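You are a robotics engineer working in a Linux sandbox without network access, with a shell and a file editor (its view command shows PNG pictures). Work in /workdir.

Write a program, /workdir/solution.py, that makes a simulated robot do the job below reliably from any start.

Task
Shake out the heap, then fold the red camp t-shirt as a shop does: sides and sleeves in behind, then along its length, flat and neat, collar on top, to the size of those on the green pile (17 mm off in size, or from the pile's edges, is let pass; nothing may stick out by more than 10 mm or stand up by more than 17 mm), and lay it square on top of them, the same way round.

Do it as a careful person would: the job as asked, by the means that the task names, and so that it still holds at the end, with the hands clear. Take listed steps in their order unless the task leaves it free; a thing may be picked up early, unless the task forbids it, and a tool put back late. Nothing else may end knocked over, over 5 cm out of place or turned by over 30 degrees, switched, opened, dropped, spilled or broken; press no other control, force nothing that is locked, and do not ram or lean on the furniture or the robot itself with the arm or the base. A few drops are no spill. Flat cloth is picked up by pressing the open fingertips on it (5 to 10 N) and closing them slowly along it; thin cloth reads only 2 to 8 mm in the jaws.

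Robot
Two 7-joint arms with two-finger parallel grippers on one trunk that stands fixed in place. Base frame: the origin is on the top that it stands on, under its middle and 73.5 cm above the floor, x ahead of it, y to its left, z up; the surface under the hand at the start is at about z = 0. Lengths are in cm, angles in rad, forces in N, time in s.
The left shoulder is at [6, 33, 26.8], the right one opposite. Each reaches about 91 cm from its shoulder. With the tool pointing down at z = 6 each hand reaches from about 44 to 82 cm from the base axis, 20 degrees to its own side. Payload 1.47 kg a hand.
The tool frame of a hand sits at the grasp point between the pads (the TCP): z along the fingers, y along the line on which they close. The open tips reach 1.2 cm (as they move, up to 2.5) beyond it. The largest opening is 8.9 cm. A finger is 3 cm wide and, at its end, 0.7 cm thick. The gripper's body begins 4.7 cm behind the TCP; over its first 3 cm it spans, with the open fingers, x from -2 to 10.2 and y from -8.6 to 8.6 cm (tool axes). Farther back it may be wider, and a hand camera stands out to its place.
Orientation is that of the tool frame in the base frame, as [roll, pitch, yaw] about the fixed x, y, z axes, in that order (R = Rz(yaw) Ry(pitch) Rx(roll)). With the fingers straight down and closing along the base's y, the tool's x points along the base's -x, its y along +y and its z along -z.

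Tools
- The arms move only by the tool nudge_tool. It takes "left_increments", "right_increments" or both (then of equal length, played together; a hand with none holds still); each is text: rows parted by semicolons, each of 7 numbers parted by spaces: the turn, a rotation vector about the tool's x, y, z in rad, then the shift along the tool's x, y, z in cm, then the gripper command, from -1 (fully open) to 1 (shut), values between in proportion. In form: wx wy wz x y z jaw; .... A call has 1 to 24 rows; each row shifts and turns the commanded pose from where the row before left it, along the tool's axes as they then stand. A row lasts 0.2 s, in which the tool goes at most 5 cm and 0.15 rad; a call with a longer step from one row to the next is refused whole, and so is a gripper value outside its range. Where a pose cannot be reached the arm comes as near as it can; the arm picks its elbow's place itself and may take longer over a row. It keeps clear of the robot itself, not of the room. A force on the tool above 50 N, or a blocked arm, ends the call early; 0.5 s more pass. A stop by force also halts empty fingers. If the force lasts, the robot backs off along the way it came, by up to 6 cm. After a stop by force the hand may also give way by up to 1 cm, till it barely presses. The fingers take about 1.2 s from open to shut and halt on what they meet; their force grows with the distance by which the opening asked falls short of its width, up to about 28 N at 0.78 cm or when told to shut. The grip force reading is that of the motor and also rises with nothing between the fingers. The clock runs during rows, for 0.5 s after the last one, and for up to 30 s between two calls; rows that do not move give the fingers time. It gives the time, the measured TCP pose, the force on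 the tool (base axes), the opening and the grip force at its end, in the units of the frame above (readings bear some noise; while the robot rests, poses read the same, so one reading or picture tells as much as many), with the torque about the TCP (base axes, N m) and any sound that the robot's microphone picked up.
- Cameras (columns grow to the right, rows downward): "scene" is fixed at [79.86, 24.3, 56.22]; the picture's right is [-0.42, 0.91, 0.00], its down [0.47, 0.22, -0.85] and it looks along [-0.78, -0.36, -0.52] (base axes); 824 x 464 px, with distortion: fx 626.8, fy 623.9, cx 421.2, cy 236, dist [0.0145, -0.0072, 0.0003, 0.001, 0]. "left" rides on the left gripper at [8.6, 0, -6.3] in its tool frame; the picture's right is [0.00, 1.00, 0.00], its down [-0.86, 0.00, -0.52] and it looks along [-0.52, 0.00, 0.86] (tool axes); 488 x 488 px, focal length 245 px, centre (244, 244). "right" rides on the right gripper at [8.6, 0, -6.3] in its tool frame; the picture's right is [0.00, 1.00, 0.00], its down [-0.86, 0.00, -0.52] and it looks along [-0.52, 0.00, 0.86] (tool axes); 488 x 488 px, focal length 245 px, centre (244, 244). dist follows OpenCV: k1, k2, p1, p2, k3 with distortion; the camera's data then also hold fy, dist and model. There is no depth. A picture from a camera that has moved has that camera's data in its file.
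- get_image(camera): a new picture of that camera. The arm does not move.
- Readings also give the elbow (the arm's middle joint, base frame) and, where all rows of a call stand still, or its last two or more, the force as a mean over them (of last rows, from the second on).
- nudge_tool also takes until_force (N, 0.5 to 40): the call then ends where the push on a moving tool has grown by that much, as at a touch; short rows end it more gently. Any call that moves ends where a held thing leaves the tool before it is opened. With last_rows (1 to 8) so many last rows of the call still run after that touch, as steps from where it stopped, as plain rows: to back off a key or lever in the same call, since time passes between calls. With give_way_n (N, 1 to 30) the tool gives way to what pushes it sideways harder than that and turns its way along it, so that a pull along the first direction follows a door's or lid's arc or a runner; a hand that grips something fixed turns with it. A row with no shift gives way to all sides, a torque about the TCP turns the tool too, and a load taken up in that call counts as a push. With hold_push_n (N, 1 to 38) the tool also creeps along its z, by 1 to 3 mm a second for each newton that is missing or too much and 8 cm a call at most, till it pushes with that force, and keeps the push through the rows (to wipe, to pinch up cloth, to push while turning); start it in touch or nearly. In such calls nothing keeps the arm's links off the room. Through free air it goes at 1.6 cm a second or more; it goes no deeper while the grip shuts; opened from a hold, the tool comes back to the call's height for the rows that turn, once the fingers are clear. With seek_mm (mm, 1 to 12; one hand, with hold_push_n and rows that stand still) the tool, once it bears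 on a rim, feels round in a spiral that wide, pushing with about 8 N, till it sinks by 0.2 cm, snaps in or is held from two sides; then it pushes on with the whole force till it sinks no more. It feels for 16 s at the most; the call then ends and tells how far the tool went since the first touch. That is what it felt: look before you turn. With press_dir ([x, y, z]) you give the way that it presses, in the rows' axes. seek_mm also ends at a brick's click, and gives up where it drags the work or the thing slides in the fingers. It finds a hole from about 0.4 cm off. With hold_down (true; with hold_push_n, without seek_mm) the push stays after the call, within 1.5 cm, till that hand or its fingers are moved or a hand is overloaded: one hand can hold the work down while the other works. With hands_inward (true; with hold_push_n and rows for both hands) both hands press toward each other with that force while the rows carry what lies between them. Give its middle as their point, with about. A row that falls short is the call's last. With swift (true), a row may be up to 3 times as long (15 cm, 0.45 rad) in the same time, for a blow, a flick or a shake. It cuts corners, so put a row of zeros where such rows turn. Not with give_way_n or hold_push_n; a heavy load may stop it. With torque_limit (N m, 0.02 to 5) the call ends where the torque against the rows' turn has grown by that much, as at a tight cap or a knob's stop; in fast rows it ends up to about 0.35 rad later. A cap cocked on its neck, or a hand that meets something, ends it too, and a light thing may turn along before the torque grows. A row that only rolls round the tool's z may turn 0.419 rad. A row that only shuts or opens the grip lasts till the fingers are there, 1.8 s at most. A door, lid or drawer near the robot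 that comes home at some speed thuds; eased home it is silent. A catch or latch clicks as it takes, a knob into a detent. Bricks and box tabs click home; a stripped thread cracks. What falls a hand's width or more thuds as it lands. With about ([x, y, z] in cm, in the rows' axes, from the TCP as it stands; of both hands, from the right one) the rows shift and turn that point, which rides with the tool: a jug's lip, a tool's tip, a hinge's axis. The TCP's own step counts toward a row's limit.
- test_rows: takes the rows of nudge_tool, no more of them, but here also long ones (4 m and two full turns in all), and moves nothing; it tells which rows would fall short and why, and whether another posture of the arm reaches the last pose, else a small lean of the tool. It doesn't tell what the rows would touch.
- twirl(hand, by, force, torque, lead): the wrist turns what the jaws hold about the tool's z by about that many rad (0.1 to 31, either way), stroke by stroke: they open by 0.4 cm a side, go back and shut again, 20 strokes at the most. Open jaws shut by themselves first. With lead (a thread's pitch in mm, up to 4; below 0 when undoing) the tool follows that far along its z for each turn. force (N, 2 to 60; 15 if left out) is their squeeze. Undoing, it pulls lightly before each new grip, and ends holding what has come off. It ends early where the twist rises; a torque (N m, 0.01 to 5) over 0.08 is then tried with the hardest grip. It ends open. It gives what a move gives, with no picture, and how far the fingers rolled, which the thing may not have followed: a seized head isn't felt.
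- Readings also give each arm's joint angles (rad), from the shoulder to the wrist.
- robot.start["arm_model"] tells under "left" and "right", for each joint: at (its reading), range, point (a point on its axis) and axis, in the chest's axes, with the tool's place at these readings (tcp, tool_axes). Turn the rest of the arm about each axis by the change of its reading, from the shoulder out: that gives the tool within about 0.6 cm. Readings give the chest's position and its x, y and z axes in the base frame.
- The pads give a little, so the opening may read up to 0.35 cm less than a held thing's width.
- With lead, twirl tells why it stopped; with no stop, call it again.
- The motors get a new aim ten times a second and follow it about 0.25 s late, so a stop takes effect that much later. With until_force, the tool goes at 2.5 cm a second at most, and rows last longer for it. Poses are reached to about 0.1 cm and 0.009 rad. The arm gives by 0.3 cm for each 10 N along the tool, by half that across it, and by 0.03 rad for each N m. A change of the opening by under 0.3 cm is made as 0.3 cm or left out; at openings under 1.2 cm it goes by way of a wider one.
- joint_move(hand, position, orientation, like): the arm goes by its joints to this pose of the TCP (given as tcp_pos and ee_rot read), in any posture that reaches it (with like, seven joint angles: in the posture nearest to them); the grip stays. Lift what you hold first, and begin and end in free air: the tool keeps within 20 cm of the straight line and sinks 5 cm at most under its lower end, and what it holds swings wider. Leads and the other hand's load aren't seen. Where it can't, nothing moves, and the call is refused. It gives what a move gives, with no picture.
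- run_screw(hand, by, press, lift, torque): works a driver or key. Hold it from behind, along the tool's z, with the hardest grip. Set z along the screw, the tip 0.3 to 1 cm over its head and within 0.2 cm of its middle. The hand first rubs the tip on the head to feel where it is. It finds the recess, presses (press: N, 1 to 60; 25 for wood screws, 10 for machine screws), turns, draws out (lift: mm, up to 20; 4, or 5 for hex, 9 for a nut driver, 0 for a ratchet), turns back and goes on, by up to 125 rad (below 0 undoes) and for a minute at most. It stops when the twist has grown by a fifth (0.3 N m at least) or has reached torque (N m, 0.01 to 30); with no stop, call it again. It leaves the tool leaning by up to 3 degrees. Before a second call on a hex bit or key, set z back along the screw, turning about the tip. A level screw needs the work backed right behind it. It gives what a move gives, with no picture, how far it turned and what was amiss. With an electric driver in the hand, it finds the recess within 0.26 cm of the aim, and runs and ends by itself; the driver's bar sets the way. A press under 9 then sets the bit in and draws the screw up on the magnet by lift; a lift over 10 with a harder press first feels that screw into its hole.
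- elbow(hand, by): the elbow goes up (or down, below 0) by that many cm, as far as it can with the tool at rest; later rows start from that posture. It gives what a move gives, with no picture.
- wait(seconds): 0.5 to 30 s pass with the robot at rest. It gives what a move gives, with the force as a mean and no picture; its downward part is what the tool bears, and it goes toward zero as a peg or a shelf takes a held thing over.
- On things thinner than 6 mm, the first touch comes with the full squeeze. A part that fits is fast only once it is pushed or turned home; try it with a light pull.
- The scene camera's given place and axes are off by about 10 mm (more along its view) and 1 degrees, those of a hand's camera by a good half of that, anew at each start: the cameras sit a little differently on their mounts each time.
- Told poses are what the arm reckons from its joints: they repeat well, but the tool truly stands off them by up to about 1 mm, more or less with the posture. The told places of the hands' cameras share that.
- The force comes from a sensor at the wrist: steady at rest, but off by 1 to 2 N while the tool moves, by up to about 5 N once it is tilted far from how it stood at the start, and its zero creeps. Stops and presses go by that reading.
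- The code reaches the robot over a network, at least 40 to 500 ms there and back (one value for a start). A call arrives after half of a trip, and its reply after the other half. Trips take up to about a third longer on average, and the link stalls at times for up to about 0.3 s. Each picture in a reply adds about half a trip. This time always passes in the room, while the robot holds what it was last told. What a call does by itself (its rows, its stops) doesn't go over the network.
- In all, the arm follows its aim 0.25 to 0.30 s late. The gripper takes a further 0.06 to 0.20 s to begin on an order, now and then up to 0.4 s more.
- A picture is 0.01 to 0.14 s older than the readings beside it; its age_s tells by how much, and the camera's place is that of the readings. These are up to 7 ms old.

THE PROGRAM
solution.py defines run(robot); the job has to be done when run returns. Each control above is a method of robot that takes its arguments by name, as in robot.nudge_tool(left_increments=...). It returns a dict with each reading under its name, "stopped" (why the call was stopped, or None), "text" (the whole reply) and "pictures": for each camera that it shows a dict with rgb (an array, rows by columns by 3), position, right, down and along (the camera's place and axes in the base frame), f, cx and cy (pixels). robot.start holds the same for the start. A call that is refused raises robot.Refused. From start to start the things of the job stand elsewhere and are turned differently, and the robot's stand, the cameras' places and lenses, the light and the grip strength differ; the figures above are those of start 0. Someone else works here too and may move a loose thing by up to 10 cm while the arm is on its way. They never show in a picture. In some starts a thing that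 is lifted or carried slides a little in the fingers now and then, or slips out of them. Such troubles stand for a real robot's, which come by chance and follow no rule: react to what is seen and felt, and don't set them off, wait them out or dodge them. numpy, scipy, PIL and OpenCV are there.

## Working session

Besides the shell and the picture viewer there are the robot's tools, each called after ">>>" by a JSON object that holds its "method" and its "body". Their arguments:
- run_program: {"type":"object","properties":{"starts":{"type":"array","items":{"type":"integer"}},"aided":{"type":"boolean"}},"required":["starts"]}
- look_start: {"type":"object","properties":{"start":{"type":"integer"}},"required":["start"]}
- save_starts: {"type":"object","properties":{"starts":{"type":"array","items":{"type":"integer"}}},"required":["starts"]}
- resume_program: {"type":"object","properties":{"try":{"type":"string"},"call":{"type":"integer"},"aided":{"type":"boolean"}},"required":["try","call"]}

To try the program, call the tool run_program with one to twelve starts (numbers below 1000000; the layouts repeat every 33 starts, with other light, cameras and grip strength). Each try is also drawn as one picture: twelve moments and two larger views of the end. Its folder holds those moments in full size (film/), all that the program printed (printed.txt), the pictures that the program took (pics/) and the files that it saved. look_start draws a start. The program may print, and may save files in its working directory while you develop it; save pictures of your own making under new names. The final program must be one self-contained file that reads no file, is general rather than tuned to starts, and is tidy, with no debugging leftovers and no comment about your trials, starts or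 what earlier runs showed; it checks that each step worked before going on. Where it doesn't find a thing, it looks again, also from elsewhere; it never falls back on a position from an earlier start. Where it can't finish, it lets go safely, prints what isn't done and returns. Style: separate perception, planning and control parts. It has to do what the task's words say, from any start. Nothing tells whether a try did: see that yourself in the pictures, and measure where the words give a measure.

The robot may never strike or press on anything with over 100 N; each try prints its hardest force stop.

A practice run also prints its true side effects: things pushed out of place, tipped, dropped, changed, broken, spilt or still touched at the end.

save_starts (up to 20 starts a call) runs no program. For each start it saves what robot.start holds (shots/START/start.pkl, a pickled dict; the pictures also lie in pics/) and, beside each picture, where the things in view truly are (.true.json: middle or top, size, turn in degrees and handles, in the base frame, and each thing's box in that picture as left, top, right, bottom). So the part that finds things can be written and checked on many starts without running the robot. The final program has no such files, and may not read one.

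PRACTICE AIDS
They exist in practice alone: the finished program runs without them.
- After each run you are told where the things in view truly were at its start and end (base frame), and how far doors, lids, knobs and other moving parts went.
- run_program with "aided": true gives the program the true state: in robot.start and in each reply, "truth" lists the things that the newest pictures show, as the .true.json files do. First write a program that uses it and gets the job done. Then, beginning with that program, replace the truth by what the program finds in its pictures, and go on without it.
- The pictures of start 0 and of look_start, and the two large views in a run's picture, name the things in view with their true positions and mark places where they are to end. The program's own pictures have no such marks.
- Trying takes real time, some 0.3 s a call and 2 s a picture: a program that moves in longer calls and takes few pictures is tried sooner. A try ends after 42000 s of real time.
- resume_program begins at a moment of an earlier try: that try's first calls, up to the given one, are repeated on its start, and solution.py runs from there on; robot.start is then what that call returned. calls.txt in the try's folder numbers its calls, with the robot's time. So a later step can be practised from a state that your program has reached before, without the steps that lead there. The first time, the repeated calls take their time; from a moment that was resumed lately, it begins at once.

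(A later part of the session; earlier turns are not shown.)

```bash
cd /workdir && cat src/d0_pose.py src/e_control.py dev/spy.py dev/gl.py dev/g1.py
```

```text
# ---------------------------------------------------------------- planning: hand poses


def leaning(lean):
    return Rotation.from_rotvec([lean[1], -lean[0], 0]).as_matrix()


@dataclass
class Pose:
    """A hand's fingertips, its turn about the vertical, the way its fingers lean, and its opening."""
    tip: np.ndarray
    yaw: float
    lean: np.ndarray
    gap: float

    def axes(self):
        return leaning(self.lean) @ Rotation.from_rotvec([0, 0, self.yaw]).as_matrix() @ np.diag([-1.0, 1.0, -1.0])

    def tcp(self):
        return self.tip - FINGER * self.axes()[:, 2]

    def blend(self, to, share):
        return Pose(*(a + (b - a) * share for a, b in zip(vars(self).values(), vars(to).values())))

    def rows_to(self, to, step, turn):
        swing = abs(to.yaw - self.yaw) + np.linalg.norm(to.lean - self.lean)
        way = np.linalg.norm(to.tip - self.tip) + FINGER * np.linalg.norm(to.lean - self.lean)
        return math.ceil(max(way / step, swing / turn) - 1e-6)

    def shifted(self, xy=(0.0, 0.0), z=0.0, **changes):
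        return replace(self, tip=self.tip + [*xy, z], **changes)


def easy_yaw(hand, xy):
    """The yaw in the middle of the wrist's range; the camera then faces away from the shoulder."""
    return heading(np.asarray(xy[:2]) - SHOULDER[hand]) + SIDE[hand] * math.pi


def reach_lean(hand, tip, wanted=(0.0, 0.0)):
    """The lean nearest to the wanted one that keeps the wrist within the arm's reach."""
    away = np.asarray(tip[:2]) - SHOULDER[hand]
    out, radius = unit(away), np.linalg.norm(away)
    for extra in sorted(range(-70, 76), key=abs):
        lean = np.asarray(wanted) + out * rad(extra)
        tilt, bend = np.linalg.norm(lean), lean @ out
        wrist = radius * out - unit(lean) * 27.2 * math.sin(tilt) - out * 7.6 * math.cos(bend)
        height = tip[2] + 27.2 * math.cos(tilt) - 7.6 * math.sin(bend) - 26.8
        if wrist @ out > 6.0 and 12.5 < math.hypot(np.linalg.norm(wrist), height) < 62.5:
            return lean
    return out * rad(60 if radius > 40 else -30)


def pose_at(hand, xy, z, yaw, gap, lean=(0.0, 0.0)):
    tip = np.array([xy[0], xy[1], z], float)
    return Pose(tip, yaw, reach_lean(hand, tip, lean), gap)


def view_pose(eye, yaw, gap=4.0):
    """The pose in which a hand's camera is at eye and looks down with the fingers out of the way."""
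    pose = Pose(np.zeros(3), yaw, -direction(yaw) * rad(13.5), gap)
    return replace(pose, tip=np.asarray(eye, float) - pose.axes() @ [8.6, 0.0, -6.3 - FINGER])


SURVEY = [((30, 30, 56), 100), ((42, 20, 58), 180), ((29, 34, 60), 180), ((41, 22, 46), 260)]


# ---------------------------------------------------------------- control

FINGER = 2.5  # the nearly shut fingertips reach this far beyond the TCP
WIDEST = 8.9


class Setback(Exception):
    """A step did not go as planned."""


class Arms:
    """Moves the hands through poses and notices slips, stops and poses that were not reached."""

    def __init__(self, robot):
        self.robot, self.reply, self.aim = robot, robot.start, {}
        for hand in HANDS:
            self.aim[hand] = replace(self.pose(hand), gap=self.gap(hand) if self.gap(hand) > 1.5 else 0.0)

    def gap(self, hand):
        return self.reply[hand + "_finger_gap"]

    def pose(self, hand):
        """The measured pose, with the opening that was last asked for."""
        axes = Rotation.from_euler("xyz", self.reply[hand + "_ee_rot"]).as_matrix()
        tip = np.array(self.reply[hand + "_tcp_pos"], float) + FINGER * axes[:, 2]
        lean = unit(axes[:2, 2]) * math.acos(min(1.0, -axes[2, 2]))
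        yaw = heading(-(leaning(lean).T @ axes)[:2, 0])
        last = self.aim.get(hand)
        return Pose(tip, near_angle(yaw, last.yaw if last else easy_yaw(hand, tip), 2 * math.pi), lean,
                    last.gap if last else 0.0)

    def poses(self, hands):
        return {hand: self.pose(hand) for hand in hands}

    def track(self, legs, step, turn):
        """Each hand's poses, row by row. A leg maps hands to poses and may name its least "rows"."""
        track = {hand: [self.pose(hand)] for hand in HANDS if any(hand in leg for leg in legs)}
        for leg in legs:
            spans = {hand: (poses[-1], leg.get(hand, poses[-1])) for hand, poses in track.items()}
            rows = max([leg.get("rows", 1)] + [a.rows_to(b, step, turn) for a, b in spans.values()])
            for hand, (a, b) in spans.items():
                track[hand] += [a.blend(b, (i + 1) / rows) for i in range(rows)]
        return track

    @staticmethod
    def increments(track, first, last):
        def row(a, b):
            axes = a.axes()
            numbers = [*Rotation.from_matrix(axes.T @ b.axes()).as_rotvec(), *(axes.T @ (b.tcp() - a.tcp())),
                       np.clip(1 - 2 * b.gap / WIDEST, -1, 1)]
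            return " ".join(f"{number:.5f}" for number in numbers)

        return {hand + "_increments": ";".join(map(row, poses[first:last], poses[first + 1:last + 1]))
                for hand, poses in track.items()}

    def can_reach(self, legs):
        track = self.track([{hand: leg[hand] for hand in HANDS if hand in leg} for leg in legs], 200.0, 2.0)
        reply = self.robot.test_rows(**self.increments(track, 0, 24))
        return not any("fall short" in key for key in reply)

    def move(self, legs, step=4.6, turn=0.14, slack=1.5, **options):
        """Runs the legs; returns False where until_force ended them."""
        track = self.track(legs, step, turn)
        count = len(next(iter(track.values()))) - 1
        share = math.ceil(count / math.ceil(count / 24))
        for first in range(0, count, share):
            last = min(first + share, count)
            self.reply = self.robot.nudge_tool(**self.increments(track, first, last), **options)
            for hand in track:
                self.aim[hand] = track[hand][last]
                self.aim[hand] = self.pose(hand)
            if self.reply["stopped"]:
                if "until_force" in options and "left the tool" not in self.reply["stopped"]:
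                    return False
                raise Setback(self.reply["stopped"])
            for hand in track:
                if np.linalg.norm(self.aim[hand].tip - track[hand][last].tip) > slack:
                    raise Setback(f"the {hand} hand did not reach its place")
        return True

    def picture(self, hand):
        return self.robot.get_image(camera=hand)["pictures"][hand]


import pickle as _pk, time as _tm, sys as _sys
class Spy:
    "development wrapper: logs calls and truth to files"
    def __init__(s,robot):
        s.r=robot; s.start=robot.start; s.Refused=robot.Refused; s.n=0; s.t0=_tm.time(); s.f=open("log.txt","w"); s.rec=[]; s.truth=None; s.pile=None; s.notes={}
        s.take(robot.start); s.rec.append(dict(n=0,kind="start",truth=robot.start.get("truth"),notes=s.notes))
    def take(s,rep):
        for t in rep.get("truth") or []:
            if "red" in t["name"]: s.truth=t
            if "green" in t["name"] and t["centre"][2]>3: s.pile=t
    def log(s,*a): print(*a,file=s.f,flush=True)
    def tag(s):
        f=_sys._getframe(2); names=[]
        while f and f.f_code.co_name!="run":
            if f.f_code.co_name not in("move","picture","<listcomp>","<dictcomp>","<genexpr>"): names.append(f.f_code.co_name)
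            f=f.f_back
        return "/".join(names[:2][::-1])
    def __getattr__(s,name):
        fn=getattr(s.r,name)
        def call(**kw):
            rep=fn(**kw); s.n+=1; s.take(rep); tag=s.tag()
            if name=="get_image":
                s.log(f"[{s.n}] look {kw['camera']} {tag}",s.truth and [s.truth[k] for k in("own_corners","neck","lies_open","top_z")])
                s.rec.append(dict(n=s.n,kind="look",tag=tag,cam=kw["camera"],truth=rep.get("truth")))
                _pk.dump(s.rec,open("rec.pkl","wb"))
            elif name=="test_rows":
                s.log(f"[{s.n}] test {tag}",*[k[0]+" "+v[v.find("("):][:110] for k,v in rep.items() if "fall short" in k])
            elif "t" in rep:
                s.log(f"[{s.n}] {tag} t={rep['t']} real={_tm.time()-s.t0:.0f}",*[f"| {h[0]} {[round(x,1) for x in rep[h+'_tcp_pos']]} F{rep[h+'_wrist_force']} g{rep[h+'_finger_gap']} e{rep[h+'_elbow'][2]:.0f}".replace(", ",",") for h in ("left","right")],
                      "STOP "+str(rep["stopped"])[:150] if rep["stopped"] else "",*[l[:220] for l in rep["text"].split("\n") if "short" in l or "sound" in l or "slid" in l])
            return rep
        return call
def easy_grip_yaw(h,xy,n): return near_angle(heading(n)+math.pi/2,easy_yaw(h,xy),math.pi)
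def side_yaw(h,xy,n,camera):
    "closing along n, camera toward the given way"
    y=heading(n)+math.pi/2
    if -direction(y)@camera<0: y+=math.pi
    return near_angle(y,easy_yaw(h,xy),2*math.pi)
class Rig:
    def __init__(s,robot):
        s.robot=robot; s.A=Arms(robot); s.mounts={h:np.zeros(6) for h in HANDS}; s.table=np.ones(MAP_SHAPE,bool)
    def survey(s):
        pics=[]; s.rise(HANDS,25)
        for (x,y,z),yaw in SURVEY:
            s.A.move([{h:view_pose((x,SIDE[h]*y,z),SIDE[h]*rad(yaw)) for h in HANDS}],slack=9)
            pics+=[(h,s.A.picture(h)) for h in HANDS]
        s.mounts=calibrate(pics); s.table=find_table([View(h,p,s.mounts[h]) for h,p in pics]); s.robot.notes["mounts"]=s.mounts
        s.robot.log("mounts",{h:m.round(4).tolist() for h,m in s.mounts.items()})
    def rise(s,hands,z):
        now=s.A.poses(hands)
        if any(p.tip[2]<z-1 for p in now.values()):
            s.A.move([{h:pose_at(h,p.tip,max(z,p.tip[2]),p.yaw,p.gap) for h,p in now.items()}],slack=9)
    def parked(s,h):
        xy=[30,SIDE[h]*40]; m=easy_yaw(h,xy)
        return pose_at(h,xy,30,float(np.clip(s.A.aim[h].yaw,m-1.8,m+1.8)),4)
    def look(s,xy,z=58,h=RIGHT):
        s.rise(HANDS,12)
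        s.A.move([{h:view_pose((*xy,z),SIDE[h]*math.pi),other(h):s.parked(other(h))}],slack=9)
        return View(h,s.A.picture(h),s.mounts[h])
    def shirt(s,xy,z=58,h=RIGHT,plane=0.5):
        return cloth_mask(s.look(xy,z,h),plane,"red",grow(s.table,6))[0]
    def pinch(s,grips,inset=1.8,gap=3.2,push=6,floor=0.,hover=0.6,lean=None):
        "grips: hand -> (edge point, inward, yaw)"
        A=s.A
        at=lambda z:{h:pose_at(h,e+n*(inset-gap/2),floor+z,y,gap,lean[h] if lean else (0,0)) for h,(e,n,y) in grips.items()}
        idle={other(h):s.parked(other(h)) for h in grips if other(h) not in grips}
        A.move([{**at(13),**idle},at(hover+3.5),{**at(hover),"rows":3}])
        now=A.poses(grips)
        A.move([{**now,"rows":3},{**{h:p.shifted(grips[h][1]*(gap/2-0.15),gap=0.) for h,p in now.items()},"rows":6},{"rows":1}],hold_push_n=push,slack=6)
    def release(s,ways,sweep=3.5):
        A=s.A; now=A.poses(ways)
        A.move([{**{h:p.shifted(-ways[h]*0.6,gap=2.) for h,p in now.items()},"rows":3},{h:p.shifted(ways[h]*sweep,gap=2.) for h,p in now.items()},
                {h:p.shifted(ways[h]*(sweep+1),3,gap=2.) for h,p in now.items()}],step=1.6,slack=9)
        s.rise(ways,13)
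    def turn_over(s,hands,c,n,zend,short,k=0.7,tilt=35,steps=10,sweep=2.5,spin=None):
        A=s.A; now=A.poses(hands); legs=[]
        for f in np.arange(1,steps+1)/steps:
            a=math.pi*f; leg={}
            for h,p in now.items():
                d=(c-p.tip[:2])@n
                leg[h]=pose_at(h,p.tip[:2]+n*(2*d-short)*(1-math.cos(a))/2,p.tip[2]+(zend-p.tip[2])*f+k*d*math.sin(a),p.yaw+(spin[h]*f if spin else 0),0,-n*rad(tilt)*f)
            legs.append(leg)
        A.move(legs,step=3.5)
        s.release({h:n for h in hands},sweep)
def measure_flat(mask,up):
    "frame at the hem's middle"
    pts=GRID[mask]
    for _ in range(3):
        u=perp(up); a,b=pts@u,pts@up; lo,hi=np.percentile(b,[0.7,99.95])
        low=(b>lo+3)&(b<lo+9); top=b>hi-2.2
        ua=np.percentile(a[low],[1,99]).mean(); ub=np.percentile(a[top],[3,97]).mean()
        up=unit(up*(hi-lo-7)+u*(ub-ua))
    u=perp(up); a,b=pts@u,pts@up; hi=b.max(); uc=np.percentile(a[b>hi-2.2],[3,97]).mean()
    return Box(u*uc+up*hi,up,0,0)
def edge_at(mask,p,out,band=1.2):
    "the outermost place of the mask on the line through p"
    q=GRID[mask]-p; q=q[np.abs(q@perp(out))<band]
    return p+out*(np.percentile(q@out,99)+0.2)
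def extreme(mask,d): q=GRID[mask]; return q[np.argmax(q@d)]
def run(robot):
    robot=Spy(robot); G=Rig(robot); A=G.A; R,L=RIGHT,LEFT
    G.survey(); yc=-6.; m=G.shirt((38,-8)); T=np.array(robot.truth["own_corners"])[:2,:2]; T=T[np.argsort(T[:,1])]
    u=unit(T[1]-T[0]); n=perp(u); g={}
    for h,t in zip((R,L),T):
        p=edge_at(m,t+n*2,u*SIDE[h])-u*SIDE[h]*1.9; e=edge_at(m,p,-n); g[h]=(e,n,easy_grip_yaw(h,e,n))
    G.pinch(g); now=A.poses(HANDS); w=max(27.4,np.linalg.norm(now[L].tip-now[R].tip))
    at=lambda x,z:{h:pose_at(h,(x,yc+SIDE[h]*w/2),z,near_angle(math.pi/2,now[h].yaw,math.pi),0) for h in HANDS}
    A.move([{h:p.shifted((-3,0),8) for h,p in now.items()},at(42,45)])
    A.move([at(42,38),{"rows":1},at(42,45),{"rows":1}],step=14,swift=True)
    A.move([at(58,43),at(54,38),at(18,3),at(15,0.8)],step=3.6)
    G.release({h:np.array([-1.,0]) for h in HANDS},2.5)
    mid=(34,yc); m=G.shirt(mid); B=measure_flat(m,np.array([1.,0])); v,u=B.up,perp(B.up); g={}; goal={}
    for h in HANDS:
        o=u*SIDE[h]; t=extreme(m,o+0.3*v); e=edge_at(m,t-v*1.8,o,0.8); g[h]=(e,-o,easy_grip_yaw(h,e,o)); goal[h]=B.at(SIDE[h]*22.4,-10.9)
        robot.log("sleeve",B.local(t),B.local(e))
    G.pinch(g,inset=1.5); now=A.poses(HANDS)
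    A.move([{h:pose_at(h,(p.tip[:2]*2+goal[h])/3,2.0,p.yaw,0) for h,p in now.items()},{h:pose_at(h,goal[h],0.8,p.yaw,0) for h,p in now.items()}],step=1.2)
    G.release({h:u*SIDE[h] for h in HANDS},3)
    m=G.shirt(mid); B=measure_flat(m,v); v,u=B.up,perp(B.up)
    for h in (R,L):
        o=u*SIDE[h]; line=B.at(SIDE[h]*9.2,0)
        hem=edge_at(m,B.at(SIDE[h]*13,-30),-v); e=edge_at(m,hem+v*3,o)
        G.pinch({h:(e,-o,easy_grip_yaw(h,e,o))}); G.turn_over([h],line,-o,1.4,0.9,tilt=30,steps=6,sweep=2)
        t=extreme(m,o+0.3*v); e=edge_at(m,t-v*2.4,o,0.6); n=unit(-o+0.4*v)
        G.pinch({h:(e,n,easy_grip_yaw(h,e,n))}); G.turn_over([h],line,-o,1.8,0.9,spin={h:-2*near_angle(heading(n)-heading(-o),0,2*math.pi)})
        m=G.shirt(mid)
    g={}
    for h in HANDS:
        o=u*SIDE[h]; p=edge_at(m,B.at(0,-38),o)-o*2.0; e=edge_at(m,p,-v); n=unit(v-o*0.45); g[h]=(e,n,side_yaw(h,e,n,o))
    G.pinch(g,inset=2,gap=3.5,hover=1.0)
    G.turn_over(HANDS,B.at(0,-22.2),v,3.0,1.5,k=0.65,tilt=20,steps=14,spin={h:SIDE[h]*rad(24) for h in HANDS})
    G.look((44,yc),42)
```

```bash
cd /workdir && cat dev/e5.py dev/lib.py dev/sh.py dev/show.py; cat runs/013_start8/log.txt | cut -c1-260 | head -70; ls runs/013_start8
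```

```text
def shake(A,hands,amp=12,n=2):
    up={h:A.measured(h,A.aim[h]) for h in hands}; dn={h:replace(p,pos=p.pos-[0,0,amp]) for h,p in up.items()}
    A.move([dn,{"rows":1},up,{"rows":1}]*n,step=14.5,swift=True,tag="shake")
def far_tip(pic,a):
    Q=cells(red_mask(pic)); Q=Q[Q[:,1]>a[1]]
    tip=Q[np.argmax(np.linalg.norm(Q-a,axis=1))]
    d=unit(tip-Q[np.linalg.norm(Q-tip,axis=1)<4].mean(0))
    return tip,d
def grip_yaw(h,xy,d): return near_angle(heading(d),mid_yaw(h,xy),math.pi)
def lift_two(A,width,H,x=48,yc=-10):
    cur={h:A.measured(h,A.aim[h]) for h in HANDS}
    line=heading(cur["left"].pos[:2]-cur["right"].pos[:2]); sep=np.linalg.norm(cur["left"].pos-cur["right"].pos)
    sg={"left":1,"right":-1}
    yaw={h:near_angle(math.pi/2,cur[h].yaw+math.pi/2-line,math.pi) for h in HANDS}
    for h in HANDS:
        m=mid_yaw(h,(x,yc+sg[h]*width/2))
        if abs(yaw[h]-m)>rad(160): yaw[h]=near_angle(yaw[h],m,math.pi)
    A.move([{h:replace(cur[h],pos=cur[h].pos+[0,0,8]) for h in HANDS},{h:P(h,[x,yc+sg[h]*width/2,H],yaw[h],0) for h in HANDS}],tag="lift2")
    return yaw
def stretch(A,extra,force=4):
    cur={h:A.measured(h,A.aim[h]) for h in HANDS}; d=unit(cur["left"].pos-cur["right"].pos)
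    A.move([{"left":replace(cur["left"],pos=cur["left"].pos+d*extra/2),"right":replace(cur["right"],pos=cur["right"].pos-d*extra/2)}],step=0.5,until_force=force,tag="stretch")
    return np.linalg.norm(A.aim["left"].pos-A.aim["right"].pos)
def lay_two(A,hang,x0,x1,yaw):
    cur={h:A.measured(h,A.aim[h]) for h in HANDS}; s=np.sign(x1-x0)
    at=lambda x,z,gap=0:{h:P(h,[x,cur[h].pos[1],z],yaw[h],gap) for h in HANDS}
    A.move([at(x0,hang+3),at(x1-s*6,6),at(x1,3.6)],tag="lay2",step=4)
    A.move([{**at(x1,3.6,3),"rows":3},at(x1+s,10,4)],tag="release")
def observe(A,xy,h="right"):
    o=other(h)
    A.move([{h:view_pose(h,xy),o:P(o,[32,SHOULDER[o][1]*1.05,35],A.aim[o].yaw if abs(A.aim[o].yaw-mid_yaw(o,[32,SHOULDER[o][1]]))<2.6 else mid_yaw(o,[32,SHOULDER[o][1]]),4)}],tag="observe")
    return A.look(h)
def run(robot):
    robot=Spy(robot); A=Arms(robot); R,L="right","left"
    c=np.array(robot.truth["centre"]); rng=np.random.default_rng(int(c[0]*100)+1)
    p=c[:2]+rng.uniform(-3,3,2); y=mid_yaw(R,p)+0.6
    A.move([{L:P(L,[32,33,40],rad(120),4),R:P(R,[*p,20],y,4)}],tag="top")
    A.move([{R:P(R,[*p,6.5],y,4)},{R:P(R,[*p,6.5],y,0),"rows":2}],tag="top")
    a=np.array([40,-42.])
    for rnd in range(2):
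        cur=A.measured(R,A.aim[R]); y=near_angle(math.pi/2,cur.yaw,math.pi) if rnd else rad(-90)
        if abs(y-mid_yaw(R,a))>2.6: y=near_angle(y,mid_yaw(R,a),math.pi)
        hang=[40,54][rnd]
        A.move([{R:replace(cur,pos=cur.pos+[0,0,12])},{R:P(R,[40,3,hang+5],y,0)}],tag="lift")
        shake(A,[R],n=1)
        A.move([{R:P(R,[40,6,hang],y,0)},{R:P(R,[40,-34,12],y,0)},{R:P(R,[*a,4],y,0)}],tag="lay")
        if rnd==0:
            A.move([{R:P(R,[*a,4],y,4),"rows":3},{R:P(R,[*a,12],y,4)},{R:view_pose(R,[40,-22])}],tag="release")
            tip,d=far_tip(A.look(R),a); q=tip-1.8*d
            pinch(A,{R:(q,grip_yaw(R,q,d))})
        else:
            A.move([{L:view_pose(L,[40,-5],height=45)}],tag="view")
            tip,d=far_tip(A.look(L),a); q=tip-1.8*d
            pinch(A,{L:(q,grip_yaw(L,q,d))})
    sep=np.linalg.norm(A.aim[L].pos-A.aim[R].pos)
    yaw=lift_two(A,sep-1,42)
    w=stretch(A,14); robot.log("width",w); robot.tag="hung"; A.look("scene")
    shake(A,HANDS,amp=8,n=1)
    lay_two(A,34,56,22,yaw)
    for rnd in range(2):
        pic=observe(A,[40,-10]); T=np.array(robot.truth["own_corners"])
        m=red_mask(pic); Q=cells(m); cnt=cv2.findContours(m.astype(np.uint8),cv2.RETR_EXTERNAL,cv2.CHAIN_APPROX_NONE)[0][0][:,0,::-1]*RES+[X0,Y0]
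        ex=[np.linalg.norm(cnt-t[:2],axis=1).min()<2.0 for t in T]; robot.log("exposed",ex)
        if ex[0] and ex[1] and np.linalg.norm(T[0]-T[1])>16: pair,W,hang=(0,1),24,46
        elif ex[2] and ex[3]: pair,W,hang=(2,3),42,36
        else: break
        pts=sorted([T[k,:2] for k in pair],key=lambda t:t[1]+0.3*t[0]); tg={}
        for h,t in zip((R,L),pts):
            q=t+1.8*unit(Q[np.linalg.norm(Q-t,axis=1)<5].mean(0)-t); tg[h]=(q,grip_yaw(h,q,pts[1]-pts[0]))
        robot.log("pair",pair,tg)
        A.move([{h:P(h,[*q,25],y,4) for h,(q,y) in tg.items()}],tag="over")
        pinch(A,tg)
        sep=np.linalg.norm(A.aim[L].pos-A.aim[R].pos)
        yaw=lift_two(A,max(min(sep,W+4),W),hang+6)
        w=stretch(A,12); robot.log("width",w); robot.tag="hung"; A.look("scene")
        shake(A,HANDS,amp=8,n=1)
        lay_two(A,hang,62,17 if pair==(0,1) else 24,yaw)
    observe(A,[40,-10])
import math
from dataclasses import dataclass, replace
import cv2
import numpy as np
from scipy.spatial.transform import Rotation

HANDS=("left","right")
SHOULDER={"left":np.array([6.,33.]),"right":np.array([6.,-33.])}
DOWN=np.diag([-1.,1.,-1.])
def unit(v): return np.asarray(v,float)/(np.linalg.norm(v)+1e-9)
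def perp(v): return np.array([-v[1],v[0]])
def heading(v): return math.atan2(v[1],v[0])
def direction(a): return np.array([math.cos(a),math.sin(a)])
def other(h): return "left" if h=="right" else "right"
rad=math.radians
@dataclass
class Pose:
    pos: np.ndarray
    yaw: float
    lean: np.ndarray   # horizontal way in which the fingers lean, rad
    gap: float
    def rot(s):
        return Rotation.from_rotvec([s.lean[1],-s.lean[0],0]).as_matrix()@Rotation.from_rotvec([0,0,s.yaw]).as_matrix()@DOWN
    def blend(s,o,t):
        return Pose(s.pos+(o.pos-s.pos)*t,s.yaw+(o.yaw-s.yaw)*t,s.lean+(o.lean-s.lean)*t,s.gap+(o.gap-s.gap)*t)
def reach_lean(h,pos):
    d=np.asarray(pos[:2])-SHOULDER[h]; r=np.linalg.norm(d)
    for deg in sorted(range(-20,76),key=abs):
        b=rad(deg); w=math.hypot(r-24.7*math.sin(b)-7.6*math.cos(b),pos[2]+24.7*math.cos(b)-7.6*math.sin(b)-26.8)
        if 13<w<62: return unit(d)*b
    return unit(d)*rad(60)
def mid_yaw(h,xy): return heading(np.asarray(xy[:2])-SHOULDER[h])+(math.pi if h=="left" else -math.pi)
def near_angle(a,ref,period): return a+period*round((ref-a)/period)
def P(h,pos,yaw,gap,lean=None):
    pos=np.array(pos,float)
    return Pose(pos,yaw,reach_lean(h,pos) if lean is None else np.array(lean,float),gap)
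class Arms:
    def __init__(s,robot):
        s.robot=robot; s.reply=robot.start; s.aim={}
        for h in HANDS:
            gap=s.reply[h+"_finger_gap"]; p=s.measured(h,None); p.gap=gap if gap>1.5 else 0.; s.aim[h]=p
    def measured(s,h,ref):
        pos=np.array(s.reply[h+"_tcp_pos"],float); R=Rotation.from_euler("xyz",s.reply[h+"_ee_rot"]).as_matrix()
        z=R[:,2]; lean=unit(z[:2])*math.acos(min(1,-z[2]))
        flat=Rotation.from_rotvec([lean[1],-lean[0],0]).as_matrix().T@R
        yaw=near_angle(heading(-flat[:2,0]),mid_yaw(h,pos) if ref is None else ref.yaw,2*math.pi)
        return Pose(pos,yaw,lean,ref.gap if ref else 0.)
    def gap(s,h): return s.reply[h+"_finger_gap"]
    def force(s,h): return np.array(s.reply[h+"_wrist_force"])
    def move(s,legs,step=4.8,turn=0.145,tag="",**kw):
        "legs: list of dicts hand->Pose, with optional 'rows'"
        hands=[h for h in HANDS if any(h in l for l in legs)]
        track={h:[s.measured(h,s.aim[h])] for h in hands}
        for leg in legs:
            a={h:track[h][-1] for h in hands}; b={h:leg.get(h,a[h]) for h in hands}
            n=max([leg.get("rows",1)]+[math.ceil(max(np.linalg.norm(b[h].pos-a[h].pos)/step,
                 (abs(b[h].yaw-a[h].yaw)+np.linalg.norm(b[h].lean-a[h].lean))/turn)-1e-6) for h in hands])
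            for h in hands: track[h]+=[a[h].blend(b[h],(i+1)/n) for i in range(n)]
        rows={h:[s.row(a,b) for a,b in zip(track[h],track[h][1:])] for h in hands}
        N=len(rows[hands[0]]); k=math.ceil(N/24); per=math.ceil(N/k)
        for i in range(0,N,per):
            setattr(s.robot,"tag",tag) if type(s.robot).__name__=="Spy" else None
            s.reply=s.robot.nudge_tool(**{h+"_increments":";".join(rows[h][i:i+per]) for h in hands},**kw)
            for h in hands: s.aim[h]=s.measured(h,track[h][min(i+per,N)])
            if s.reply["stopped"]: return False
        return True
    @staticmethod
    def row(a,b):
        R=a.rot()
        v=[*Rotation.from_matrix(R.T@b.rot()).as_rotvec(),*(R.T@(b.pos-a.pos)),np.clip(1-2*b.gap/8.9,-1,1)]
        return " ".join(f"{x:.5f}" for x in v)
    def look(s,h): return s.robot.get_image(camera=h)["pictures"][h]
def project(p,Q):
    q=np.asarray(Q,float)-p['position']
    z=q@p['along']; zz=np.where(z>1e-3,z,np.nan)
    return np.stack([p['cx']+p['f']*(q@p['right'])/zz-0.5,p['cy']+p['f']*(q@p['down'])/zz-0.5],-1)
X0,X1,Y0,Y1,RES=-10,80,-70,70,0.25
def ortho(p,img,z=0):
    X,Y=np.meshgrid(np.arange(X0,X1,RES),np.arange(Y0,Y1,RES),indexing='ij')
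    uv=np.nan_to_num(project(p,np.stack([X,Y,np.full_like(X,z)],-1)),nan=-10).astype(np.float32)
    return cv2.remap(img,uv[...,0],uv[...,1],cv2.INTER_LINEAR)
def redness(rgb):
    l=np.log(cv2.GaussianBlur(rgb.astype(np.float32),(0,0),0.7)+6)
    return l[...,0]+l[...,2]-2*l[...,1]
def red_mask(p,z=0.6):
    f=redness(p['rgb']); f-=np.median(f[:280])
    m=((f>0.5)&(p['rgb'][...,0]>35)).astype(np.float32)
    o=(ortho(p,m,z)>0.5).astype(np.uint8)
    o=cv2.morphologyEx(o,cv2.MORPH_CLOSE,np.ones((5,5),np.uint8))
    n,lab,st,_=cv2.connectedComponentsWithStats(o)
    return lab==1+np.argmax(st[1:,4])
def cells(m):
    i,j=np.nonzero(m); return np.stack([X0+i*RES,Y0+j*RES],1)
def view_pose(h,xy,height=56,yaw=None,gap=4.):
    "the hand's camera looks down on xy"
    yaw=mid_yaw(h,xy) if yaw is None else yaw
    cam=-direction(yaw); lean=cam*rad(18)
    p=Pose(np.zeros(3),yaw,lean,gap)
    p.pos=np.array([*xy,height])-p.rot()@np.array([8.6,0,-6.3])
    return p
def pinch(A,targets,gap=4.,push=6,top=9):
    "targets: hand -> (xy,yaw)"
    A.move([{h:P(h,[*xy,top],yaw,gap) for h,(xy,yaw) in targets.items()},
            {**{h:P(h,[*xy,3.0],yaw,gap) for h,(xy,yaw) in targets.items()},"rows":3}],tag="approach")
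    now={h:A.measured(h,A.aim[h]) for h in targets}
    A.move([{**now,"rows":4},{**{h:replace(p,gap=0.,pos=p.pos+[0.07,0,0]) for h,p in now.items()},"rows":7},{"rows":1}],hold_push_n=push,tag="pinch")
import sys; sys.path.insert(0,'/workdir/dev')
from show import *
exec("".join(open(f'/workdir/src/{n}.py').read() for n in ('a_head','b_maps','c_things')))
def views(d,skip=('survey',)):
    rec=pickle.load(open(d+'/rec.pkl','rb')); M=rec[0].get('notes',{}).get('mounts') or {h:np.zeros(6) for h in HANDS}
    for f,r,t in looks(d):
        if r['cam']!='scene' and not any(s in r['tag'] for s in skip): yield View(r['cam'],load(f),M[r['cam']]),r,t
def top(v,t,label,c=None,half=(27,30),res=0.1,z=0.6):
    c=v.eye[:2] if c is None else c
    X,Y=np.meshgrid(np.arange(-half[0],half[0],res)+c[0],np.arange(-half[1],half[1],res)+c[1],indexing='ij')
    im=cv2.remap(v.rgb,v.pixel(np.stack([X,Y],-1),z).astype(np.float32),None,cv2.INTER_CUBIC)[:,:,::-1].copy()
    if t:
        for k,q in enumerate(t['own_corners']+[t['neck']]):
            cv2.putText(im,'HhSsN'[k],(int((q[1]-Y[0,0])/res)-4,int((q[0]-X[0,0])/res)+4),0,0.5,(0,255,255),1)
        label+=f" z{t['top_z']}"
    cv2.putText(im,label,(5,22),0,0.7,(255,255,255),2); return im
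if __name__=='__main__':
    cols=int(sys.argv[1]); ims=[top(v,t,d.split('/')[-1].replace('start','')+' '+str(r['n'])) for d in sys.argv[2:] for v,r,t in views(d)]
    mont(ims,cols,min(600,1900//cols),'/workdir/dev/m.png')
import sys,os; sys.path.insert(0,'/workdir/dev')
from vis import *; from mont import mont
def looks(d):
    rec=pickle.load(open(d+'/rec.pkl','rb'))[1:]
    fs=[f for f in sorted(glob.glob(d+'/pics/*.png')) if not os.path.basename(f).startswith('000_')]
    fs=fs[len(fs)-len(rec):] if len(fs)>len(rec) else fs
    for f,r in zip(fs,rec):
        t=[t for t in (r['truth'] or []) if 'red' in t['name']]
        yield f,r,(t[0] if t else None)
def tile(f,t,box=(5,70,-50,25),res=0.19,z=0.6,label=''):
    o=ortho(load(f),*box,res=res,z=z)
    if t:
        for k,c in enumerate(t['own_corners']+[t['neck']]):
            cv2.putText(o,'HhSsN'[k],(int((c[1]-box[2])/res)-4,int((c[0]-box[0])/res)+4),0,0.45,(255,255,0),1)
    cv2.putText(o,label,(5,15),0,0.5,(255,255,255),2)
    return o[:,:,::-1]
if __name__=='__main__':
    ims=[]
    for d in sys.argv[2:]:
        for f,r,t in looks(d):
            if r['cam']!='scene': ims.append(tile(f,t,label=d[-7:]+' '+str(r['n'])))
    mont(ims,int(sys.argv[1]),1900//int(sys.argv[1]),'/workdir/dev/m.png')
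[1] survey t=109.6 real=2 | l [28.8,36.8,47.9] F[0.1,0.3,-0.2] g3.96 e52 | r [28.8,-36.9,47.8] F[0.0,0.1,-0.1] g4.0 e51 
[2] look left survey [[[49.9, -26.5, 0.3], [52.9, 4.2, 1.2], [23.0, 17.5, 0.7], [20.3, -28.7, 1.2]], [31.3, -5.5, 0.7], 0.71, 2.4]
[3] look right survey [[[49.9, -26.5, 0.3], [52.9, 4.2, 1.2], [23.0, 17.5, 0.7], [20.3, -28.7, 1.2]], [31.3, -5.5, 0.7], 0.71, 2.4]
[4] survey t=113.8 real=5 | l [35.2,19.9,49.8] F[-0.1,0.2,0.0] g3.96 e53 | r [35.1,-19.9,49.8] F[-0.4,-0.1,-0.1] g4.0 e54 
[5] look left survey [[[49.9, -26.5, 0.3], [52.9, 4.2, 1.2], [23.0, 17.5, 0.7], [20.3, -28.7, 1.2]], [31.3, -5.5, 0.7], 0.71, 2.4]
[6] look right survey [[[49.9, -26.5, 0.3], [52.9, 4.2, 1.2], [23.0, 17.5, 0.7], [20.3, -28.7, 1.2]], [31.3, -5.5, 0.7], 0.71, 2.4]
[7] survey t=117.2 real=8 | l [22.2,34.1,51.9] F[-0.1,0.0,-0.3] g3.96 e48 | r [22.1,-34.0,51.9] F[0.2,-0.3,-0.1] g4.0 e48 
[8] look left survey [[[49.9, -26.5, 0.3], [52.9, 4.2, 1.2], [23.0, 17.5, 0.7], [20.3, -28.7, 1.2]], [31.3, -5.5, 0.7], 0.71, 2.4]
[9] look right survey [[[49.9, -26.5, 0.3], [52.9, 4.2, 1.2], [23.0, 17.5, 0.7], [20.3, -28.7, 1.2]], [31.3, -5.5, 0.7], 0.71, 2.4]
[10] survey t=122.1 real=12 | l [39.7,15.1,38.0] F[-0.2,-0.4,0.2] g3.96 e49 | r [39.8,-15.2,38.0] F[0.1,-0.1,-0.1] g4.0 e55 
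[11] look left survey [[[49.9, -26.5, 0.3], [52.9, 4.2, 1.2], [23.0, 17.5, 0.7], [20.3, -28.7, 1.2]], [31.3, -5.5, 0.7], 0.71, 2.4]
[12] look right survey [[[49.9, -26.5, 0.3], [52.9, 4.2, 1.2], [23.0, 17.5, 0.7], [20.3, -28.7, 1.2]], [31.3, -5.5, 0.7], 0.71, 2.4]
mounts {'left': [-0.0, -0.0044, 0.0016, 0.2877, 0.2195, -0.5161], 'right': [-0.0017, -0.0061, 0.0, 0.4196, 0.4761, -0.4492]}
[13] shirt/look t=131.4 real=22 | l [30.0,39.9,32.4] F[-0.1,0.0,0.2] g3.96 e49 | r [31.1,-8.0,49.8] F[0.0,-0.3,-0.5] g4.0 e54 
[14] look right shirt/look [[[49.9, -26.5, 0.3], [52.9, 4.2, 1.2], [23.0, 17.5, 0.7], [20.3, -28.7, 1.2]], [31.3, -5.5, 0.7], 0.71, 2.4]
[15] pinch t=136.9 real=27 | l [44.9,16.0,21.7] F[-0.3,0.1,0.0] g3.64 e56 | r [43.4,-18.5,28.0] F[0.0,-0.1,0.1] g3.4 e56 
[16] pinch t=140.3 real=31 | l [53.3,2.1,3.1] F[-0.2,0.0,0.2] g3.36 e46 | r [50.5,-24.6,3.1] F[-0.1,-0.3,-0.1] g3.08 e53 
[17] pinch t=143.1 real=50 | l [52.1,2.2,2.7] F[0.2,-0.3,5.6] g0.2 e47 | r [49.4,-24.4,2.7] F[0.6,-0.4,4.8] g0.2 e54 
[18]  t=146.9 real=76 | l [41.9,7.3,47.2] F[-0.4,-0.2,-0.2] g0.2 e56 | r [41.9,-19.6,47.2] F[0.2,0.2,-0.7] g0.2 e57 
[19]  t=148.6 real=88 | l [42.0,7.7,47.5] F[-0.3,-0.5,-0.4] g0.2 e56 | r [42.0,-19.7,47.5] F[-0.2,0.2,-0.6] g0.2 e56 
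[20]  t=155.4 real=134 | l [15.1,7.6,3.3] F[-0.1,0.1,0.5] g0.2 e55 | r [15.2,-19.2,3.3] F[0.7,-0.2,0.1] g0.2 e54 
[21] release t=157.6 real=145 | l [11.5,7.7,6.3] F[-0.6,0.0,-0.2] g1.96 e53 | r [11.8,-19.2,6.3] F[-0.2,0.1,-0.1] g1.96 e44 
[22] release/rise t=159.0 real=146 | l [11.6,7.6,15.5] F[-0.4,0.1,-0.1] g1.96 e49 | r [11.5,-19.6,15.5] F[0.0,-0.1,-0.5] g1.96 e33 
[23] shirt/look t=163.2 real=148 | l [30.0,40.0,32.5] F[-0.4,-0.1,-0.1] g4.0 e50 | r [26.9,-5.8,49.8] F[-0.2,-0.1,-0.4] g3.96 e56 
[24] look right shirt/look [[[14.9, -20.8, 1.1], [13.8, 10.1, 0.3], [49.1, 14.6, 1.0], [48.8, -27.2, 0.7]], [56.7, -3.1, 0.3], 0.91, 3.1]
sleeve [18.01496914 -6.40294639] [17.72684664 -8.20294639]
sleeve [-24.58351444 -10.72141793] [-23.27871418 -12.52141793]
[25] pinch t=168.6 real=159 | l [47.5,14.7,3.0] F[-0.4,-0.1,0.3] g3.08 e53 | r [46.3,-26.7,3.1] F[0.1,0.0,-0.3] g3.36 e52 
[26] pinch t=171.4 real=181 | l [47.8,13.3,2.8] F[-0.8,1.3,5.4] g0.36 e53 | r [46.3,-25.4,2.6] F[-0.6,-1.4,7.1] g0.2 e52 
[27]  t=173.6 real=200 | l [44.5,19.0,3.0] F[-0.4,-0.7,0.1] g0.36 e54 | r [47.7,-25.5,3.1] F[-0.3,0.0,0.0] g0.2 e51 
[28] release t=176.0 real=214 | l [44.2,23.0,6.0] F[-0.5,0.1,-0.1] g2.04 e56 | r [47.9,-29.6,6.0] F[0.1,0.1,-0.2] g1.96 e53 
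[29] release/rise t=177.4 real=214 | l [44.2,23.0,15.5] F[-0.5,-0.1,-0.3] g2.04 e57 | r [48.0,-29.5,15.6] F[0.2,0.5,-0.2] g1.96 e55 
[30] shirt/look t=181.2 real=217 | l [30.0,39.9,32.5] F[-0.4,-0.3,-0.1] g4.04 e51 | r [27.2,-6.2,49.9] F[0.0,-0.1,0.1] g3.96 e56 
[31] look right shirt/look [[[16.0, -21.4, 1.1], [13.8, 9.3, 0.5], [44.7, 20.9, 0.1], [50.3, -27.2, 0.5]], [56.2, -1.9, 0.3], 0.97, 1.9]
[32] pinch t=185.2 real=222 | l [30.0,40.0,32.5] F[-0.5,-0.2,-0.1] g4.04 e51 | r [19.2,-20.9,3.0] F[0.1,-0.2,0.2] g3.36 e53 
[33] pinch t=188.0 real=239 | l [30.0,40.1,32.5] F[-0.3,-0.3,0.0] g4.04 e51 | r [19.0,-19.5,2.8] F[0.6,-2.1,6.4] g0.32 e54 
[34] turn_over t=190.0 real=252 | l [30.0,40.1,32.5] F[-0.4,-0.4,-0.1] g4.04 e51 | r [17.5,-10.7,3.3] F[0.1,-0.3,0.4] g0.32 e56 
[35] turn_over/release t=193.0 real=264 | l [30.0,40.0,32.5] F[-0.4,-0.1,-0.1] g4.04 e51 | r [17.1,-7.8,6.3] F[0.0,-0.2,-0.5] g1.96 e56 
[36] release/rise t=194.6 real=265 | l [30.0,40.0,32.5] F[-0.3,-0.4,0.0] g4.04 e51 | r [17.2,-9.0,15.5] F[0.2,-0.1,0.0] g1.96 e52 
[37] pinch t=197.9 real=269 | l [29.9,40.0,32.5] F[-0.5,-0.3,-0.1] g4.04 e51 | r [46.9,-26.7,3.1] F[0.0,0.1,-0.3] g3.04 e53 
[38] pinch t=200.7 real=287 | l [29.9,40.0,32.5] F[-0.4,-0.1,-0.3] g4.04 e51 | r [47.3,-25.4,2.7] F[-0.3,-1.4,5.0] g0.2 e52 
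[39] turn_over t=204.7 real=312 | l [29.9,40.0,32.5] F[-0.4,-0.3,-0.2] g4.04 e51 | r [43.9,-0.5,9.1] F[0.5,-0.4,0.0] g0.2 e34  right hand out of reach, approached as far as the arm can: row 16 (row 16: joint 1 at its end (1 is at the shoulder); short by 3.3 cm
calls.txt
film
film.png
log.txt
pics
printed.txt
rec.pkl
solution.py
```

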